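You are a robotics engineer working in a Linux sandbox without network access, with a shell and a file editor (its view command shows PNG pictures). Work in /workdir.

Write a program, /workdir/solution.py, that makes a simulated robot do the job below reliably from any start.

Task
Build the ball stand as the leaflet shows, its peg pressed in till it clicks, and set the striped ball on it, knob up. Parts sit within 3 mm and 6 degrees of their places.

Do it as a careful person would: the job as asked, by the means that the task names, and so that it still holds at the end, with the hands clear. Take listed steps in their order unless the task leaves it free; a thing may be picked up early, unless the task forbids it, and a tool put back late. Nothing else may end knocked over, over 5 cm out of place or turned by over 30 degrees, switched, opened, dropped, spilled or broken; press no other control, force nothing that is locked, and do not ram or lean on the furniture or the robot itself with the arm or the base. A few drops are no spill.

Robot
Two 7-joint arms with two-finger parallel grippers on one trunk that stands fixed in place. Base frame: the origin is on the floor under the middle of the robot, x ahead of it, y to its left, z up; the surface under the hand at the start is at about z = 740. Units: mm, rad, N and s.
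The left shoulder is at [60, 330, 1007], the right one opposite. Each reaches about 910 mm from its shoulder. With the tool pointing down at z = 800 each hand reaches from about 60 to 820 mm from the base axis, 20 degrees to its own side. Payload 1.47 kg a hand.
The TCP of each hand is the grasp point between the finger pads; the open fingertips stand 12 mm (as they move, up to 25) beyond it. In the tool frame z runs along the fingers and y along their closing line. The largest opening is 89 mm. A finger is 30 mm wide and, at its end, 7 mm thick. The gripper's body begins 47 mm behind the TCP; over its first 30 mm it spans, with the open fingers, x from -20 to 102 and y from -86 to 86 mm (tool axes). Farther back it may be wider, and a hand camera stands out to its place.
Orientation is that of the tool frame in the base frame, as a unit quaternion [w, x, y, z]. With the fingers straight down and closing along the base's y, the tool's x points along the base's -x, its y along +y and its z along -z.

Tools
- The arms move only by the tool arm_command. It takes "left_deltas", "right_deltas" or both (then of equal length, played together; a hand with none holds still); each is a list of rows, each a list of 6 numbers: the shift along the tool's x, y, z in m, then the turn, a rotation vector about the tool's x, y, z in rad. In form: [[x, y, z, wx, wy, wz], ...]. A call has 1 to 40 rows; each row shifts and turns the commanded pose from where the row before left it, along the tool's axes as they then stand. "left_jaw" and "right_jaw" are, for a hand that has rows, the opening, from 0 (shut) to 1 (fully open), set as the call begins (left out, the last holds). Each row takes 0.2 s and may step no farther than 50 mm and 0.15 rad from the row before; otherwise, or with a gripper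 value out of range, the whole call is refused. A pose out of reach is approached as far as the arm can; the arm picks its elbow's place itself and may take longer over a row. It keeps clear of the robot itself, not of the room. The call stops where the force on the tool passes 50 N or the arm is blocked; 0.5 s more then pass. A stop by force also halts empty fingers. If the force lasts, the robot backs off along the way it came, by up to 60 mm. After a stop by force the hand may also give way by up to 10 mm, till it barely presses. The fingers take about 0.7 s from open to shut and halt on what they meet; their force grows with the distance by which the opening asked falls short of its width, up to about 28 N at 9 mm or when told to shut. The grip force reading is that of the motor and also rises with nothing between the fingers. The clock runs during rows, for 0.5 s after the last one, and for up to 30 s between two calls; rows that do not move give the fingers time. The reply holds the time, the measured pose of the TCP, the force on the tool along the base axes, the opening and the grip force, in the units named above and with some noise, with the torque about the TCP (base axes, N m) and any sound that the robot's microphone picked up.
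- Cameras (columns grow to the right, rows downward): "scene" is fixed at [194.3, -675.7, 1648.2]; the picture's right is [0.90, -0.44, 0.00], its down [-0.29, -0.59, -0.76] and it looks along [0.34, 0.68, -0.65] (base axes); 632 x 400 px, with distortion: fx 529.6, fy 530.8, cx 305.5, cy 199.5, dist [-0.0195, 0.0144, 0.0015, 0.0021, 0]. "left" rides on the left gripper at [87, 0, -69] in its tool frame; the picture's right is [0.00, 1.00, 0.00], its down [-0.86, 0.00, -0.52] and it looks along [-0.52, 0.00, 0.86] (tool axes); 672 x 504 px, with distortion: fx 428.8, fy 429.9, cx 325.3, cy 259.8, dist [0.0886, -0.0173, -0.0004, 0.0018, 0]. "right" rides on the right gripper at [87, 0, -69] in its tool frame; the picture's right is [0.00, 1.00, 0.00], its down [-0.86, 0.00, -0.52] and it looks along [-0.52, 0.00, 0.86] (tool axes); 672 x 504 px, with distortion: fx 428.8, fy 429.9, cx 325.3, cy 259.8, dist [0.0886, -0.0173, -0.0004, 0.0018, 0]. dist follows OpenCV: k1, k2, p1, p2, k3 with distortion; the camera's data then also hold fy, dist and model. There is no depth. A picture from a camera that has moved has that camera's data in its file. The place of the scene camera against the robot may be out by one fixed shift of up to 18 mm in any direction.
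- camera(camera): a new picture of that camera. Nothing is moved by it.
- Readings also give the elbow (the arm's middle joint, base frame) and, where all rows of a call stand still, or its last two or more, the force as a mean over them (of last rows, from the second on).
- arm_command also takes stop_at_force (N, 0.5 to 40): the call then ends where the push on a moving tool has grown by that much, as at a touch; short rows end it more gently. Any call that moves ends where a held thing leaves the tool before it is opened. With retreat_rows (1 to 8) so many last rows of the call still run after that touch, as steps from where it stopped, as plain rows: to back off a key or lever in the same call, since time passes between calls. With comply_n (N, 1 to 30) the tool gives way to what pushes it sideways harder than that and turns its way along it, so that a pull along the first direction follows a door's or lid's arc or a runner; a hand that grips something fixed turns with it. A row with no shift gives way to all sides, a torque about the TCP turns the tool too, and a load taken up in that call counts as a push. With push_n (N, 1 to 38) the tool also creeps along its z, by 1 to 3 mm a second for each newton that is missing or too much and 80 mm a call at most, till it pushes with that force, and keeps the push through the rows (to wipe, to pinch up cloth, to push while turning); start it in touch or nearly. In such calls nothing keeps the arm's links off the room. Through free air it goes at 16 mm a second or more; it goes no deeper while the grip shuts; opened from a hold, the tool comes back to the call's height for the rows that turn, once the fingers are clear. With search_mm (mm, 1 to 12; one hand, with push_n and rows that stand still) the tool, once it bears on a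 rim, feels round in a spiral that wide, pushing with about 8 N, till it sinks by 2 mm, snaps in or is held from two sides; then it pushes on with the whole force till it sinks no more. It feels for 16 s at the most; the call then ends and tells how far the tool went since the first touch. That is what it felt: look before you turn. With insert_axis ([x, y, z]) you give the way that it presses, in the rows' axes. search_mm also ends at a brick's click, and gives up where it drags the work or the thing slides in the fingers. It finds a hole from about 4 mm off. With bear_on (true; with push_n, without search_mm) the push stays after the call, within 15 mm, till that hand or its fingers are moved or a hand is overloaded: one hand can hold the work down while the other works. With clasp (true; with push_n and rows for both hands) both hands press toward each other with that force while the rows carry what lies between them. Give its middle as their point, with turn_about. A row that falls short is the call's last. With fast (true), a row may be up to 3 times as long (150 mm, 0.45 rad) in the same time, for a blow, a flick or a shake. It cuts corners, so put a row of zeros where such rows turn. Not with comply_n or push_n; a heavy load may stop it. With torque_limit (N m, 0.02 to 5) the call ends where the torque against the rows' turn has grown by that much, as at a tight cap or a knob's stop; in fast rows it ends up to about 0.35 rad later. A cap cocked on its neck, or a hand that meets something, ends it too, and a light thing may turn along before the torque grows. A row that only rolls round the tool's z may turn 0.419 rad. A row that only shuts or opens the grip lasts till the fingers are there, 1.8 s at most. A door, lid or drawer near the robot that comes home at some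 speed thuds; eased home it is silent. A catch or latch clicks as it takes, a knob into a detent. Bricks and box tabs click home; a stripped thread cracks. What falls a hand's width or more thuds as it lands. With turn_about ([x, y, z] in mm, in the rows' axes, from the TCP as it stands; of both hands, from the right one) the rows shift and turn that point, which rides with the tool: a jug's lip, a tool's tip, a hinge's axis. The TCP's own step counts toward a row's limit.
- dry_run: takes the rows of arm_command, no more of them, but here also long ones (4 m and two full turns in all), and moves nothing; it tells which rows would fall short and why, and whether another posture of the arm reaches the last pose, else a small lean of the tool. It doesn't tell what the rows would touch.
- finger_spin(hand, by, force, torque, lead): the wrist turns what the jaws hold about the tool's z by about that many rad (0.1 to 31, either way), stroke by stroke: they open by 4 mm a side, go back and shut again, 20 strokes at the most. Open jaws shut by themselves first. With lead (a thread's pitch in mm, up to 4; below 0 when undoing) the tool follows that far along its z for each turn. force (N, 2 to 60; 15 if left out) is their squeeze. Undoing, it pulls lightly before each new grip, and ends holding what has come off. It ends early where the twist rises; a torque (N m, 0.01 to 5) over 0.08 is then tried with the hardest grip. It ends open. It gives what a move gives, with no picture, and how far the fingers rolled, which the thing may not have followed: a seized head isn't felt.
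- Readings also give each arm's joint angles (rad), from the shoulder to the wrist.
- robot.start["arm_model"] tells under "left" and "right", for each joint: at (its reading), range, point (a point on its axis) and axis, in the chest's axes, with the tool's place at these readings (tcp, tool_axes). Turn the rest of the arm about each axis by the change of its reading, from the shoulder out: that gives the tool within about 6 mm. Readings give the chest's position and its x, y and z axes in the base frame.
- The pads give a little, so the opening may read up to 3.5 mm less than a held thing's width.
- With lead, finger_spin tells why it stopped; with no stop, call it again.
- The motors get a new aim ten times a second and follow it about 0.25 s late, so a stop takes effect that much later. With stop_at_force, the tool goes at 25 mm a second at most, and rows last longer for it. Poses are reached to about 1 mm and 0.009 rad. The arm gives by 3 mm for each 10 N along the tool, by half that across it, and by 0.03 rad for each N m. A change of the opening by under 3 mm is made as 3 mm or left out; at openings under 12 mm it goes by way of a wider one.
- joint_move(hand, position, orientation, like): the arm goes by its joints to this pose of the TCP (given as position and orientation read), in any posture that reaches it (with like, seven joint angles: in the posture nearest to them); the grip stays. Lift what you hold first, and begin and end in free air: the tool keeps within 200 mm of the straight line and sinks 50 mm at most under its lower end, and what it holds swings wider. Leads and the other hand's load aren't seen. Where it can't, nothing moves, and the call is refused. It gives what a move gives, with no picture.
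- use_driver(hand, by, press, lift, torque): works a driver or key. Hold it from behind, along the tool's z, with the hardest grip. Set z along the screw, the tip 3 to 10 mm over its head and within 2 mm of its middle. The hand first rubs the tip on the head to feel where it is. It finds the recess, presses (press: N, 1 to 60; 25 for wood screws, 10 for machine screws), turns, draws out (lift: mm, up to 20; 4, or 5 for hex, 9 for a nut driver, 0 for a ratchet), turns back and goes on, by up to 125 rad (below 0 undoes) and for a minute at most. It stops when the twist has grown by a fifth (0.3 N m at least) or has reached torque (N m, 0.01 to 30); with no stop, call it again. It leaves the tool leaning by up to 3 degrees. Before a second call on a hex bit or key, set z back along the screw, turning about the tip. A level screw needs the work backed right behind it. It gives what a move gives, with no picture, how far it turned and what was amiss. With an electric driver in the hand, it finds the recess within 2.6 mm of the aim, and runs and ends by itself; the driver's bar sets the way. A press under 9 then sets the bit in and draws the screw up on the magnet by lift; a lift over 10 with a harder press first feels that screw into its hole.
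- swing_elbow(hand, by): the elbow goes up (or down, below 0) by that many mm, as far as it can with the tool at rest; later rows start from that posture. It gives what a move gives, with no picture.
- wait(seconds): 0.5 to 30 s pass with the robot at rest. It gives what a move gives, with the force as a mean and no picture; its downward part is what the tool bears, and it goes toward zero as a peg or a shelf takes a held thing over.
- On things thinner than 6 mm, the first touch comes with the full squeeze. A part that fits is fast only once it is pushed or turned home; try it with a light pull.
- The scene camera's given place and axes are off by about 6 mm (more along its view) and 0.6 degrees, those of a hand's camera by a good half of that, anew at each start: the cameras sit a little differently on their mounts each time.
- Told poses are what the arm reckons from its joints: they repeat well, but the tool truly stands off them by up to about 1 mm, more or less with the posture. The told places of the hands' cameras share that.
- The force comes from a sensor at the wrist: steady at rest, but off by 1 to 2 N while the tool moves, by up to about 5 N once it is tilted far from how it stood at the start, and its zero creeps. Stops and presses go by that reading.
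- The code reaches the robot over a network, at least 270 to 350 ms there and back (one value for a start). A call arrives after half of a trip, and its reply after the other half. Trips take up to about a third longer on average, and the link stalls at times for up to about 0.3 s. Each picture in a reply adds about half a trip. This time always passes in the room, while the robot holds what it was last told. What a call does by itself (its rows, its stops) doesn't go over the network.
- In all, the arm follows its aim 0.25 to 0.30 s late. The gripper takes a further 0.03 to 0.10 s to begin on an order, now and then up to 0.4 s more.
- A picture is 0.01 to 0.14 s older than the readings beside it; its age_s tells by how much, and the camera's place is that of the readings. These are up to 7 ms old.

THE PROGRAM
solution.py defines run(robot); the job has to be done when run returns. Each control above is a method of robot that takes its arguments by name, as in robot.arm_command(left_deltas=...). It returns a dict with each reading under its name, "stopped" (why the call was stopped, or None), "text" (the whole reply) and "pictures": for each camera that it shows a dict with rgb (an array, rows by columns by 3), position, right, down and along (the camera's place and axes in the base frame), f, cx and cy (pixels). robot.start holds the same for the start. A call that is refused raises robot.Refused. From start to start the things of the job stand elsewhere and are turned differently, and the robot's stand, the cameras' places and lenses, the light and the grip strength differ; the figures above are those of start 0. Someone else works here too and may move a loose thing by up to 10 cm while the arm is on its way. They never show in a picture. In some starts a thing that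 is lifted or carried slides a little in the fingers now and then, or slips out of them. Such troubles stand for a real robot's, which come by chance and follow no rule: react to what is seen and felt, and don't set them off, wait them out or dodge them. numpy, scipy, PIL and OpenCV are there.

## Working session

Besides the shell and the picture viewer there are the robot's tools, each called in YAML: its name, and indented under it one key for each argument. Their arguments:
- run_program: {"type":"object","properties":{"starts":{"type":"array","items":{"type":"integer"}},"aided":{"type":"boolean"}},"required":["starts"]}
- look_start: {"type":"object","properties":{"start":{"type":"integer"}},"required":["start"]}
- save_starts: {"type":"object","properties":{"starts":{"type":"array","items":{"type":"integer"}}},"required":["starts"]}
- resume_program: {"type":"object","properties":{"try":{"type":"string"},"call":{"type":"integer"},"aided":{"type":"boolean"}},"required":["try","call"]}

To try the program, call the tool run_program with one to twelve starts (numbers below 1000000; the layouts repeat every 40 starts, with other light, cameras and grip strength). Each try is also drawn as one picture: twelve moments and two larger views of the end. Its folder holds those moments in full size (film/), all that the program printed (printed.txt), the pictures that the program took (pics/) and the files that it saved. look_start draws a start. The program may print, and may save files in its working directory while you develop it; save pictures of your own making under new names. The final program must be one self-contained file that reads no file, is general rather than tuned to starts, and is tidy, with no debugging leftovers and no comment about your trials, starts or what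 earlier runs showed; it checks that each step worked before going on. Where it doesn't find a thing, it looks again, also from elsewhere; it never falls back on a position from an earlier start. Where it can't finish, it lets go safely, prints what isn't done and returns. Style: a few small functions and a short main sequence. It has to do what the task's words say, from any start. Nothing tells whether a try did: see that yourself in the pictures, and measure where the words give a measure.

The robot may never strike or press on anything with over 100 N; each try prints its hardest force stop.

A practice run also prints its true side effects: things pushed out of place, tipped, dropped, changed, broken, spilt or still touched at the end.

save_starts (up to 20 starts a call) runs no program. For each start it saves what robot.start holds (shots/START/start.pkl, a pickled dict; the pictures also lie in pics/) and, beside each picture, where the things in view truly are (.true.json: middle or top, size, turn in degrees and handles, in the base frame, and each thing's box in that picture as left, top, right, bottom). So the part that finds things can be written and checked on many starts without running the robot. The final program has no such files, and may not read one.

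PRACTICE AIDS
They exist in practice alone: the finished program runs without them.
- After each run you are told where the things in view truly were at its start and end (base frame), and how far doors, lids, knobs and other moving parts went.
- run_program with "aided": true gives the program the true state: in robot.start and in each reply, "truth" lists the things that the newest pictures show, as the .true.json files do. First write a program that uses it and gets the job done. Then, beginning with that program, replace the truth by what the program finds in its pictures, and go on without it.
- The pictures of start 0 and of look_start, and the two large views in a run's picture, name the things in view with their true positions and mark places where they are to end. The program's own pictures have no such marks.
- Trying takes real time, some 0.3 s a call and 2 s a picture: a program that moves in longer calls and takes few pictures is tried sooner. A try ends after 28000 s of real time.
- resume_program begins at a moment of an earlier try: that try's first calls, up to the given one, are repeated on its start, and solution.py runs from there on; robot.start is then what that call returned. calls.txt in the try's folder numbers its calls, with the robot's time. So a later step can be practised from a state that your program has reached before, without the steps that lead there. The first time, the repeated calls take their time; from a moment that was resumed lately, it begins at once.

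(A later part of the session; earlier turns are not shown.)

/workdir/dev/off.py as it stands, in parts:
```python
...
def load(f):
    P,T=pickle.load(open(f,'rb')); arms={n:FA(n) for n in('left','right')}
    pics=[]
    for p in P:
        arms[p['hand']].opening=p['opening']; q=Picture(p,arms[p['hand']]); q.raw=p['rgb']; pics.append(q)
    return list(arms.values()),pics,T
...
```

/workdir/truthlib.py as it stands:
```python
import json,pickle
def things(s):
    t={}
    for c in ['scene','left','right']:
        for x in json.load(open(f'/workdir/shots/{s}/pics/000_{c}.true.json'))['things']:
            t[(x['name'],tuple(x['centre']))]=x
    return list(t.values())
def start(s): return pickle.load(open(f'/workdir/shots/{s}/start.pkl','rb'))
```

View /workdir/v/m.png

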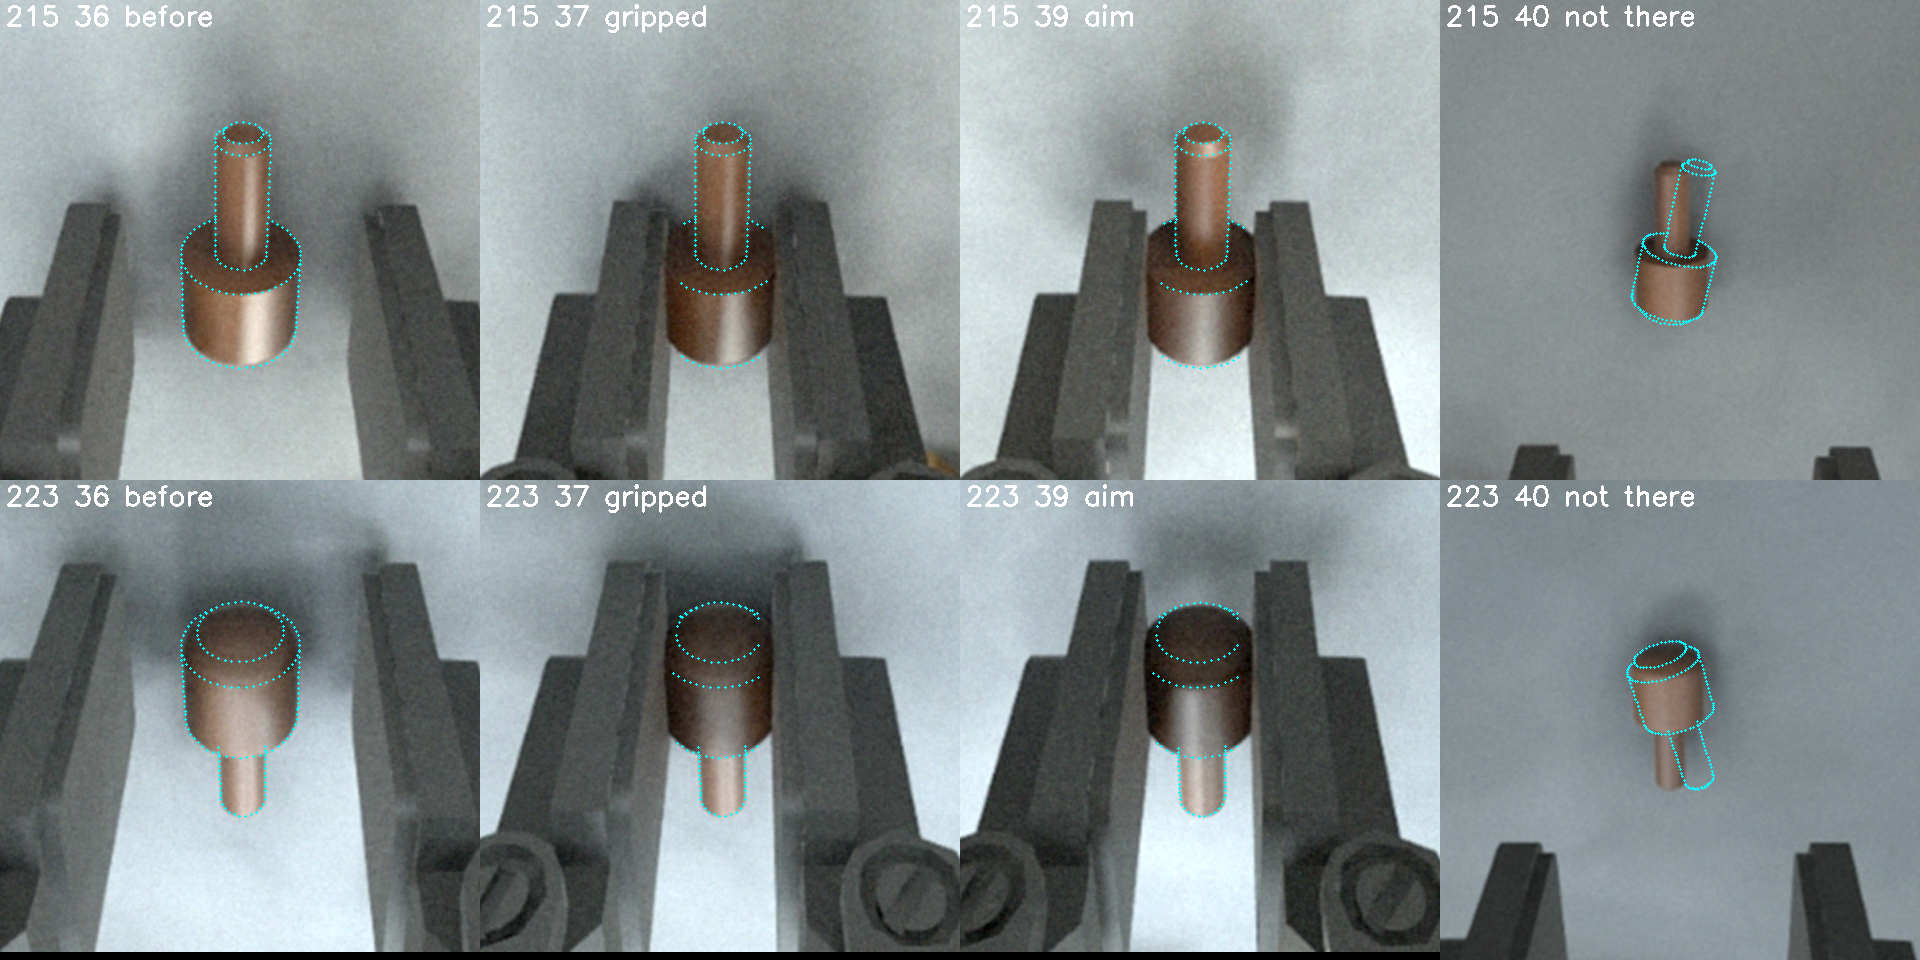

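```bash
cd /workdir; cat dev/truthlib.py | head -40; ls shots | wc -l; python - <<'EOF'
import json,glob,os,numpy as np
for s in range(40):
    T={}
    for f in glob.glob(f'/workdir/shots/{s}/pics/*.true.json')+glob.glob(f'/workdir/shots/{s}/*.true.json'):
        d=json.load(open(f)); d=d if isinstance(d,list) else d.get('things',d)
        for t in d: T.setdefault(t['name'],t)
    g=lambda n:(np.round(T[n]['centre']).astype(int).tolist(),T[n].get('tilt')) if n in T else None
    print(s,'peg',g('locking peg'),'ball',g('striped ball'),'ring',g('top ring'),'rails',[T[n].get('tilt') for n in('lower rail','cross rail') if n in T])
EOF
```

```text
42
0 peg ([811, -44, 748], 91) ball ([633, -163, 801], 0) ring ([676, -31, 745], 0) rails [0, 0]
1 peg ([701, 146, 748], 91) ball ([684, -5, 801], 0) ring ([837, -160, 745], 0) rails [0, 0]
2 peg ([422, -159, 748], 91) ball ([809, -183, 799], 32) ring ([811, -189, 745], 0) rails [0, 0]
3 peg ([683, -47, 748], 91) ball ([410, -238, 801], 0) ring ([703, -203, 745], 0) rails [0, 0]
4 peg ([640, -162, 748], 91) ball ([745, -230, 801], 0) ring ([643, -21, 745], 0) rails [0, 0]
5 peg ([642, 116, 748], 91) ball ([383, -25, 801], 0) ring ([765, -83, 745], 0) rails [0, 0]
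6 peg ([479, -261, 748], 91) ball ([662, -124, 801], 0) ring ([632, 85, 745], 0) rails [0, 0]
7 peg ([594, 123, 748], 91) ball ([449, 80, 801], 0) ring ([737, -161, 745], 0) rails [0, 0]
8 peg ([427, -223, 748], 91) ball ([575, -215, 809], 0) ring ([717, -127, 745], 0) rails [0, 0]
9 peg ([616, 0, 748], 91) ball ([645, -191, 783], 111) ring ([733, -14, 745], 0) rails [0, 0]
10 peg ([466, -8, 748], 91) ball ([707, -135, 801], 0) ring ([802, -61, 745], 0) rails [0, 0]
11 peg ([435, -167, 748], 91) ball ([628, -359, 809], 0) ring ([711, -161, 745], 0) rails [0, 0]
12 peg ([424, 9, 748], 91) ball ([461, -310, 809], 0) ring ([726, -198, 745], 0) rails [0, 0]
13 peg ([512, 113, 748], 91) ball ([828, -418, 781], 124) ring ([835, -220, 745], 0) rails [0, 0]
14 peg ([580, -10, 748], 91) ball ([728, -366, 781], 124) ring ([753, -172, 745], 0) rails [0, 0]
15 peg ([393, 85, 748], 91) ball ([671, -60, 801], 0) ring ([694, -198, 745], 0) rails [0, 0]
16 peg ([542, -104, 748], 91) ball ([741, -166, 801], 0) ring ([873, -186, 745], 0) rails [0, 0]
17 peg ([540, -19, 748], 91) ball ([573, -348, 809], 0) ring ([723, -121, 745], 0) rails [0, 0]
18 peg ([742, -11, 748], 91) ball ([869, -48, 801], 0) ring ([655, -152, 745], 0) rails [0, 0]
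19 peg ([487, 58, 748], 91) ball ([401, -293, 801], 0) ring ([799, -233, 745], 0) rails [0, 0]
20 peg ([538, -33, 748], 91) ball ([643, -99, 801], 0) ring ([777, -188, 745], 0) rails [0, 0]
21 peg ([383, -44, 748], 91) ball ([545, -360, 809], 0) ring ([742, -125, 745], 0) rails [0, 0]
22 peg ([631, -46, 748], 91) ball ([534, -13, 801], 0) ring ([737, -231, 745], 0) rails [0, 0]
23 peg ([579, -12, 748], 91) ball ([736, -146, 811], 0) ring ([700, -135, 745], 0) rails [0, 0]
24 peg ([605, -12, 748], 91) ball ([671, -355, 809], 0) ring ([707, -194, 745], 0) rails [0, 0]
25 peg ([469, 134, 748], 91) ball ([576, -28, 801], 0) ring ([769, -82, 745], 0) rails [0, 0]
26 peg ([624, -448, 748], 91) ball ([597, -283, 809], 0) ring ([744, -64, 745], 0) rails [0, 0]
27 peg ([682, 25, 748], 91) ball ([793, -122, 799], 29) ring ([788, -115, 745], 0) rails [0, 0]
28 peg ([715, -13, 748], 91) ball ([734, -329, 801], 0) ring ([758, -181, 745], 0) rails [0, 0]
29 peg ([647, 37, 748], 91) ball ([388, -259, 801], 0) ring ([733, -186, 745], 0) rails [0, 0]
30 peg ([603, -166, 748], 91) ball ([746, -282, 809], 0) ring ([782, -57, 745], 0) rails [0, 0]
31 peg ([492, 0, 748], 91) ball ([677, -320, 781], 124) ring ([755, -142, 745], 0) rails [0, 0]
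32 peg ([576, 228, 748], 91) ball ([440, -190, 809], 0) ring ([700, -57, 745], 0) rails [0, 0]
33 peg ([506, -86, 748], 91) ball ([737, -297, 781], 124) ring ([784, -107, 745], 0) rails [0, 0]
34 peg ([480, -229, 748], 91) ball ([580, -121, 785], 103) ring ([483, 29, 745], 0) rails [0, 0]
35 peg ([450, -176, 748], 91) ball ([586, -123, 785], 103) ring ([760, -94, 745], 0) rails [0, 0]
36 peg ([753, -375, 748], 91) ball ([677, -44, 801], 0) ring ([830, -176, 745], 0) rails [0, 0]
37 peg ([660, 16, 748], 91) ball ([653, -155, 811], 0) ring ([706, -168, 745], 0) rails [0, 0]
38 peg ([445, -213, 748], 91) ball ([683, -79, 811], 0) ring ([733, -85, 745], 0) rails [0, 0]
39 peg ([620, -63, 748], 91) ball ([652, -155, 801], 0) ring ([818, -204, 745], 0) rails [0, 0]cat: dev/truthlib.py: No such file or directory
```

run_program:
  starts: [242,249,253,254,258,266,267,273,274,276,277,278]
  aided: true

```text
start 242: the program ran to its end; ended at 686 s after 333 calls; force stops 0; side effects: none; picture: runs/027_start242/film.png
truly, at the start (base frame, mm): lower rail middle [561.0, -73.0, 752.0], turned -92.0 degrees; cross rail middle [445.0, -89.0, 752.0], turned -5.0 degrees; slotted post middle [475.0, -24.0, 782.0], turned 1.0 degrees; slotted post middle [539.0, 34.0, 782.0], turned -113.0 degrees; slotted post middle [657.0, 107.0, 782.0], turned -101.0 degrees; slotted post middle [619.0, 35.0, 782.0], turned -38.0 degrees; top ring middle [811.0, -189.0, 745.0], turned -157.0 degrees; striped ball middle [809.0, -183.0, 799.0], turned -52.0 degrees; locking peg middle [422.0, -159.0, 748.0], turned -15.0 degrees; peg block middle [525.0, -255.0, 752.0], turned -90.0 degrees; cork ring middle [575.0, -415.0, 747.0], turned -90.0 degrees;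 leaflet middle [846.0, 182.0, 873.0], turned -103.0 degrees
truly, at the end (base frame, mm): lower rail middle [403.0, 119.0, 752.0], turned 45.0 degrees; cross rail middle [403.0, 119.0, 752.0], turned -45.0 degrees; slotted post middle [441.0, 157.0, 782.0], turned 45.0 degrees; slotted post middle [364.0, 156.0, 782.0], turned -45.0 degrees; top ring middle [404.0, 119.0, 819.0], turned 136.0 degrees; striped ball middle [404.0, 119.0, 869.0], turned -55.0 degrees; peg block middle [525.0, -255.0, 752.0], turned -90.0 degrees
The stand is built and the ball sits on it.

start 249: the program ran to its end; ended at 1011 s after 463 calls; force stops 0; side effects: none; picture: runs/027_start249/film.png
truly, at the start (base frame, mm): lower rail middle [503.0, 24.0, 752.0], turned 96.0 degrees; cross rail middle [550.0, 204.0, 752.0], turned 95.0 degrees; slotted post middle [662.0, 104.0, 782.0], turned -17.0 degrees; slotted post middle [495.0, 275.0, 782.0], turned -81.0 degrees; slotted post middle [614.0, 237.0, 782.0], turned -103.0 degrees; slotted post middle [728.0, 285.0, 782.0], turned 4.0 degrees; top ring middle [733.0, -14.0, 745.0], turned -104.0 degrees; striped ball middle [645.0, -191.0, 783.0], turned -33.0 degrees; locking peg middle [616.0, 0.0, 748.0], turned 1.0 degrees; peg block middle [575.0, -105.0, 752.0], turned -90.0 degrees; cork ring middle [625.0, -265.0, 747.0], turned -90.0 degrees
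truly, at the end (base frame, mm): lower rail middle [434.0, 6.0, 752.0], turned -135.0 degrees; cross rail middle [434.0, 6.0, 752.0], turned -45.0 degrees; slotted post middle [472.0, -33.0, 782.0], turned -45.0 degrees; slotted post middle [396.0, 45.0, 782.0], turned -45.0 degrees; slotted post middle [472.0, 45.0, 782.0], turned -135.0 degrees; slotted post middle [395.0, -32.0, 782.0], turned -135.0 degrees; top ring middle [434.0, 7.0, 819.0], turned -46.0 degrees; striped ball middle [434.0, 7.0, 869.0], turned 159.0 degrees; cork ring middle [625.0, -265.0, 747.0], turned -90.0 degrees
Setback: the peg slipped out of the fingers.
The stand is built and the ball sits on it.

start 253: the program ran to its end; ended at 2560 s after 1053 calls; force stops 0; side effects: none; picture: runs/027_start253/film.png
truly, at the start (base frame, mm): lower rail middle [690.0, 25.0, 752.0], turned 40.0 degrees; cross rail middle [434.0, 239.0, 752.0], turned -56.0 degrees; slotted post middle [603.0, 139.0, 782.0], turned -1.0 degrees; slotted post middle [558.0, 160.0, 782.0], turned -58.0 degrees; slotted post middle [704.0, 161.0, 782.0], turned -97.0 degrees; slotted post middle [613.0, 263.0, 782.0], turned 21.0 degrees; top ring middle [835.0, -220.0, 745.0], turned 35.0 degrees; striped ball middle [828.0, -418.0, 781.0], turned 161.0 degrees; locking peg middle [512.0, 113.0, 748.0], turned -44.0 degrees; peg block middle [525.0, -155.0, 752.0], turned -90.0 degrees; cork ring middle [575.0, -315.0, 747.0], turned -90.0 degrees; leaflet middle [894.0, 209.0, 873.0], turned -91.0 degrees
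truly, at the end (base frame, mm): lower rail middle [409.0, -14.0, 752.0], turned 44.0 degrees; cross rail middle [409.0, -14.0, 752.0], turned -46.0 degrees; slotted post middle [370.0, -51.0, 782.0], turned -136.0 degrees; slotted post middle [448.0, 24.0, 782.0], turned 44.0 degrees; slotted post middle [447.0, -52.0, 782.0], turned -46.0 degrees; top ring middle [409.0, -14.0, 819.0], turned 44.0 degrees; striped ball middle [409.0, -15.0, 869.0], turned 10.0 degrees; locking peg middle [409.0, -14.0, 762.0], turned -47.0 degrees; cork ring middle [575.0, -315.0, 747.0], turned -90.0 degrees; peg block middle [525.0, -155.0, 752.0], turned -90.0 degrees
Setback: the lower rail slipped out of the fingers.
Setback: the lower rail slipped out of the fingers.
Setback: no grasp brings the ball to its place as things lie.
Setback: the ball has slid in the fingers.
Setback: not found: lower rail, cross rail, post, post, post.
Setback: not found: lower rail, cross rail, post, post, post.
Setback: not found: lower rail, cross rail, post.
Setback: not found: lower rail, cross rail, post.
Setback: not found: lower rail, cross rail, post.
Setback: not found: lower rail, cross rail, post.
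Not done: the check of all the steps

start 254: the program ran to its end; ended at 1203 s after 563 calls; force stops 0; side effects: none; picture: runs/027_start254/film.png
truly, at the start (base frame, mm): lower rail middle [543.0, 99.0, 752.0], turned 46.0 degrees; cross rail middle [752.0, 1.0, 752.0], turned 163.0 degrees; slotted post middle [506.0, 252.0, 782.0], turned -4.0 degrees; slotted post middle [623.0, 288.0, 782.0], turned -87.0 degrees; slotted post middle [668.0, 125.0, 782.0], turned -61.0 degrees; slotted post middle [662.0, 345.0, 782.0], turned 12.0 degrees; top ring middle [753.0, -172.0, 745.0], turned -61.0 degrees; striped ball middle [728.0, -366.0, 781.0], turned -26.0 degrees; locking peg middle [580.0, -10.0, 748.0], turned -79.0 degrees; peg block middle [575.0, -105.0, 752.0], turned -90.0 degrees; cork ring middle [625.0, -265.0, 747.0], turned -90.0 degrees
truly, at the end (base frame, mm): lower rail middle [423.0, -1.0, 752.0], turned 45.0 degrees; cross rail middle [423.0, -1.0, 752.0], turned 136.0 degrees; slotted post middle [384.0, 37.0, 782.0], turned -45.0 degrees; slotted post middle [461.0, 37.0, 782.0], turned 45.0 degrees; slotted post middle [461.0, -38.0, 782.0], turned -45.0 degrees; top ring middle [423.0, -1.0, 819.0], turned -135.0 degrees; striped ball middle [423.0, -1.0, 869.0], turned 114.0 degrees; cork ring middle [625.0, -265.0, 747.0], turned -90.0 degrees
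Setback: the lower rail slipped out of the fingers.
Setback: the post has slid in the fingers.
Setback: the post slipped out of the fingers.
The stand is built and the ball sits on it.

start 258: the program ran to its end; ended at 654 s after 310 calls; force stops 0; side effects: none; picture: runs/027_start258/film.png
truly, at the start (base frame, mm): lower rail middle [622.0, 31.0, 752.0], turned -106.0 degrees; cross rail middle [499.0, 224.0, 752.0], turned 90.0 degrees; slotted post middle [543.0, 135.0, 782.0], turned -29.0 degrees; slotted post middle [645.0, 332.0, 782.0], turned -67.0 degrees; slotted post middle [703.0, 210.0, 782.0], turned -126.0 degrees; slotted post middle [552.0, 222.0, 782.0], turned 18.0 degrees; top ring middle [655.0, -152.0, 745.0], turned -83.0 degrees; striped ball middle [869.0, -48.0, 801.0], turned 112.0 degrees; locking peg middle [742.0, -11.0, 748.0], turned 166.0 degrees; peg block middle [525.0, -105.0, 752.0], turned -90.0 degrees; cork ring middle [575.0, -265.0, 747.0], turned -90.0 degrees
truly, at the end (base frame, mm): lower rail middle [401.0, 29.0, 752.0], turned -44.0 degrees; cross rail middle [401.0, 29.0, 752.0], turned -134.0 degrees; slotted post middle [439.0, 68.0, 782.0], turned 46.0 degrees; slotted post middle [440.0, -8.0, 782.0], turned 136.0 degrees; slotted post middle [362.0, 67.0, 782.0], turned -44.0 degrees; top ring middle [401.0, 29.0, 819.0], turned -135.0 degrees; striped ball middle [401.0, 29.0, 869.0], turned 67.0 degrees; cork ring middle [575.0, -265.0, 747.0], turned -90.0 degrees
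The stand is built and the ball sits on it.

start 266: the program ran to its end; ended at 716 s after 334 calls; force stops 0; side effects: none; picture: runs/027_start266/film.png
truly, at the start (base frame, mm): lower rail middle [555.0, 59.0, 752.0], turned 87.0 degrees; cross rail middle [455.0, 85.0, 752.0], turned -87.0 degrees; slotted post middle [599.0, 170.0, 782.0], turned 23.0 degrees; slotted post middle [458.0, 234.0, 782.0], turned -84.0 degrees; slotted post middle [582.0, 222.0, 782.0], turned -96.0 degrees; slotted post middle [581.0, 294.0, 782.0], turned 34.0 degrees; top ring middle [744.0, -64.0, 745.0], turned -178.0 degrees; striped ball middle [597.0, -283.0, 809.0], turned -61.0 degrees; locking peg middle [624.0, -448.0, 748.0], turned 20.0 degrees; peg block middle [525.0, -155.0, 752.0], turned -90.0 degrees; leaflet middle [779.0, 244.0, 873.0], turned -96.0 degrees; cork ring middle [597.0, -283.0, 747.0], turned -61.0 degrees
truly, at the end (base frame, mm): lower rail middle [381.0, -269.0, 752.0], turned -45.0 degrees; cross rail middle [381.0, -269.0, 752.0], turned -135.0 degrees; slotted post middle [342.0, -231.0, 782.0], turned -45.0 degrees; slotted post middle [420.0, -230.0, 782.0], turned -135.0 degrees; slotted post middle [419.0, -307.0, 782.0], turned -45.0 degrees; slotted post middle [343.0, -307.0, 782.0], turned -135.0 degrees; top ring middle [382.0, -269.0, 819.0], turned -135.0 degrees; striped ball middle [382.0, -269.0, 869.0], turned -62.0 degrees; locking peg middle [381.0, -269.0, 762.0], turned 53.0 degrees; cork ring middle [597.0, -283.0, 747.0], turned -61.0 degrees; peg block middle [525.0, -155.0, 752.0], turned -90.0 degrees
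The stand is built and the ball sits on it.

start 267: the program ran to its end; ended at 848 s after 399 calls; force stops 1, the hardest at 50 N; side effects: none; picture: runs/027_start267/film.png
truly, at the start (base frame, mm): lower rail middle [694.0, 115.0, 752.0], turned -25.0 degrees; cross rail middle [510.0, -87.0, 752.0], turned -176.0 degrees; slotted post middle [539.0, 75.0, 782.0], turned -20.0 degrees; slotted post middle [570.0, 215.0, 782.0], turned -50.0 degrees; slotted post middle [681.0, 194.0, 782.0], turned -109.0 degrees; slotted post middle [618.0, 235.0, 782.0], turned -13.0 degrees; top ring middle [788.0, -115.0, 745.0], turned -168.0 degrees; striped ball middle [793.0, -122.0, 799.0], turned 140.0 degrees; locking peg middle [682.0, 25.0, 748.0], turned 48.0 degrees; peg block middle [625.0, -155.0, 752.0], turned -90.0 degrees
truly, at the end (base frame, mm): lower rail middle [383.0, 61.0, 752.0], turned 45.0 degrees; cross rail middle [383.0, 60.0, 752.0], turned -45.0 degrees; slotted post middle [345.0, 98.0, 782.0], turned -45.0 degrees; slotted post middle [422.0, 99.0, 782.0], turned 45.0 degrees; top ring middle [384.0, 61.0, 819.0], turned -135.0 degrees; striped ball middle [384.0, 61.0, 869.0], turned 168.0 degrees; locking peg middle [383.0, 61.0, 762.0], turned 99.0 degrees; cork ring middle [675.0, -315.0, 747.0], turned -90.0 degrees
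Setback: the peg is not where it should be.
The stand is built and the ball sits on it.

start 273: the program ran to its end; ended at 770 s after 359 calls; force stops 0; side effects: none; picture: runs/027_start273/film.png
truly, at the start (base frame, mm): lower rail middle [653.0, 64.0, 752.0], turned -43.0 degrees; cross rail middle [476.0, 103.0, 752.0], turned -57.0 degrees; slotted post middle [627.0, 157.0, 782.0], turned -26.0 degrees; slotted post middle [489.0, 286.0, 782.0], turned -100.0 degrees; slotted post middle [682.0, 205.0, 782.0], turned -84.0 degrees; slotted post middle [639.0, 347.0, 782.0], turned 26.0 degrees; top ring middle [784.0, -108.0, 745.0], turned 21.0 degrees; striped ball middle [737.0, -297.0, 781.0], turned 104.0 degrees; locking peg middle [506.0, -86.0, 748.0], turned -27.0 degrees; cork ring middle [625.0, -265.0, 747.0], turned -90.0 degrees; peg block middle [575.0, -105.0, 752.0], turned -90.0 degrees
truly, at the end (base frame, mm): lower rail middle [382.0, -184.0, 752.0], turned -135.0 degrees; cross rail middle [382.0, -184.0, 752.0], turned -45.0 degrees; slotted post middle [420.0, -146.0, 782.0], turned -135.0 degrees; slotted post middle [421.0, -222.0, 782.0], turned -45.0 degrees; slotted post middle [344.0, -223.0, 782.0], turned -135.0 degrees; top ring middle [383.0, -184.0, 819.0], turned -45.0 degrees; cork ring middle [625.0, -265.0, 747.0], turned -90.0 degrees
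The stand is built and the ball sits on it.

start 274: the program ran to its end; ended at 846 s after 395 calls; force stops 0; side effects: none; picture: runs/027_start274/film.png
truly, at the start (base frame, mm): lower rail middle [633.0, -176.0, 752.0], turned -90.0 degrees; cross rail middle [738.0, -42.0, 752.0], turned -24.0 degrees; slotted post middle [645.0, 49.0, 782.0], turned -27.0 degrees; slotted post middle [631.0, 124.0, 782.0], turned -59.0 degrees; slotted post middle [698.0, 118.0, 782.0], turned -122.0 degrees; slotted post middle [712.0, 231.0, 782.0], turned 9.0 degrees; top ring middle [483.0, 29.0, 745.0], turned -37.0 degrees; striped ball middle [580.0, -121.0, 785.0], turned -153.0 degrees; locking peg middle [480.0, -229.0, 748.0], turned 152.0 degrees; peg block middle [575.0, -205.0, 752.0], turned -90.0 degrees; cork ring middle [625.0, -365.0, 747.0], turned -90.0 degrees
truly, at the end (base frame, mm): lower rail middle [377.0, 219.0, 752.0], turned -44.0 degrees; cross rail middle [377.0, 220.0, 752.0], turned 46.0 degrees; slotted post middle [415.0, 259.0, 782.0], turned 46.0 degrees; slotted post middle [416.0, 182.0, 782.0], turned -44.0 degrees; top ring middle [378.0, 219.0, 819.0], turned 46.0 degrees; striped ball middle [378.0, 219.0, 869.0], turned -75.0 degrees; cork ring middle [625.0, -365.0, 747.0], turned -90.0 degrees
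Setback: the top ring is not where it should be.
The stand is built and the ball sits on it.

start 276: the program ran to its end; ended at 935 s after 432 calls; force stops 0; side effects: none; picture: runs/027_start276/film.png
truly, at the start (base frame, mm): lower rail middle [444.0, 46.0, 752.0], turned 114.0 degrees; cross rail middle [753.0, 107.0, 752.0], turned 72.0 degrees; slotted post middle [662.0, 60.0, 782.0], turned -15.0 degrees; slotted post middle [641.0, 187.0, 782.0], turned -84.0 degrees; slotted post middle [692.0, 169.0, 782.0], turned -104.0 degrees; slotted post middle [574.0, 175.0, 782.0], turned -5.0 degrees; top ring middle [830.0, -176.0, 745.0], turned -15.0 degrees; striped ball middle [677.0, -44.0, 801.0], turned -173.0 degrees; locking peg middle [753.0, -375.0, 748.0], turned -157.0 degrees; peg block middle [575.0, -155.0, 752.0], turned -90.0 degrees; cork ring middle [625.0, -315.0, 747.0], turned -90.0 degrees
truly, at the end (base frame, mm): lower rail middle [452.0, -2.0, 752.0], turned -135.0 degrees; cross rail middle [452.0, -2.0, 752.0], turned -45.0 degrees; slotted post middle [490.0, 36.0, 782.0], turned 45.0 degrees; slotted post middle [490.0, -40.0, 782.0], turned -45.0 degrees; top ring middle [452.0, -1.0, 819.0], turned -45.0 degrees; striped ball middle [452.0, -1.0, 869.0], turned 112.0 degrees; locking peg middle [452.0, -2.0, 762.0], turned -84.0 degrees; cork ring middle [625.0, -316.0, 747.0], turned -90.0 degrees
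Setback: the peg is not where it should be.
The stand is built and the ball sits on it.

start 277: the program ran to its end; ended at 1593 s after 728 calls; force stops 0; side effects: none; picture: runs/027_start277/film.png
truly, at the start (base frame, mm): lower rail middle [447.0, 87.0, 752.0], turned -141.0 degrees; cross rail middle [576.0, 80.0, 752.0], turned 98.0 degrees; slotted post middle [471.0, 238.0, 782.0], turned -12.0 degrees; slotted post middle [546.0, 287.0, 782.0], turned -100.0 degrees; slotted post middle [589.0, 221.0, 782.0], turned -98.0 degrees; slotted post middle [629.0, 242.0, 782.0], turned 21.0 degrees; top ring middle [706.0, -169.0, 745.0], turned -49.0 degrees; striped ball middle [653.0, -155.0, 811.0], turned 164.0 degrees; locking peg middle [660.0, 16.0, 748.0], turned -178.0 degrees; peg block middle [525.0, -105.0, 752.0], turned -90.0 degrees; cork ring middle [575.0, -265.0, 747.0], turned -90.0 degrees
truly, at the end (base frame, mm): lower rail middle [415.0, 40.0, 752.0], turned -135.0 degrees; cross rail middle [416.0, 40.0, 752.0], turned 135.0 degrees; slotted post middle [377.0, 2.0, 782.0], turned -135.0 degrees; slotted post middle [378.0, 79.0, 782.0], turned 135.0 degrees; slotted post middle [454.0, 2.0, 782.0], turned -46.0 degrees; top ring middle [416.0, 41.0, 819.0], turned -45.0 degrees; striped ball middle [415.0, 41.0, 869.0], turned -166.0 degrees; cork ring middle [575.0, -265.0, 747.0], turned -90.0 degrees
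Setback: the cross rail is not where it should be.
Setback: the post has slid in the fingers.
Setback: the post has slid in the fingers.
Setback: the post has slid in the fingers.
Setback: the post does not go into its place.
The stand is built and the ball sits on it.

start 278: the program ran to its end; ended at 827 s after 385 calls; force stops 0; side effects: none; picture: runs/027_start278/film.png
truly, at the start (base frame, mm): lower rail middle [594.0, 45.0, 752.0], turned -16.0 degrees; cross rail middle [597.0, 348.0, 752.0], turned -25.0 degrees; slotted post middle [447.0, 119.0, 782.0], turned 34.0 degrees; slotted post middle [555.0, 154.0, 782.0], turned -72.0 degrees; slotted post middle [700.0, 147.0, 782.0], turned -123.0 degrees; slotted post middle [603.0, 140.0, 782.0], turned -23.0 degrees; top ring middle [733.0, -85.0, 745.0], turned -107.0 degrees; striped ball middle [683.0, -79.0, 811.0], turned 18.0 degrees; locking peg middle [445.0, -213.0, 748.0], turned 149.0 degrees; peg block middle [525.0, -155.0, 752.0], turned -90.0 degrees; cork ring middle [575.0, -315.0, 747.0], turned -90.0 degrees
truly, at the end (base frame, mm): lower rail middle [390.0, -32.0, 752.0], turned -44.0 degrees; cross rail middle [390.0, -32.0, 752.0], turned -134.0 degrees; slotted post middle [428.0, 6.0, 782.0], turned 46.0 degrees; slotted post middle [352.0, 5.0, 782.0], turned 136.0 degrees; slotted post middle [429.0, -70.0, 782.0], turned -44.0 degrees; top ring middle [391.0, -32.0, 819.0], turned -44.0 degrees; striped ball middle [391.0, -32.0, 869.0], turned -42.0 degrees; peg block middle [525.0, -155.0, 752.0], turned -90.0 degrees
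Setback: the peg is not where it should be.
The stand is built and the ball sits on it.
```

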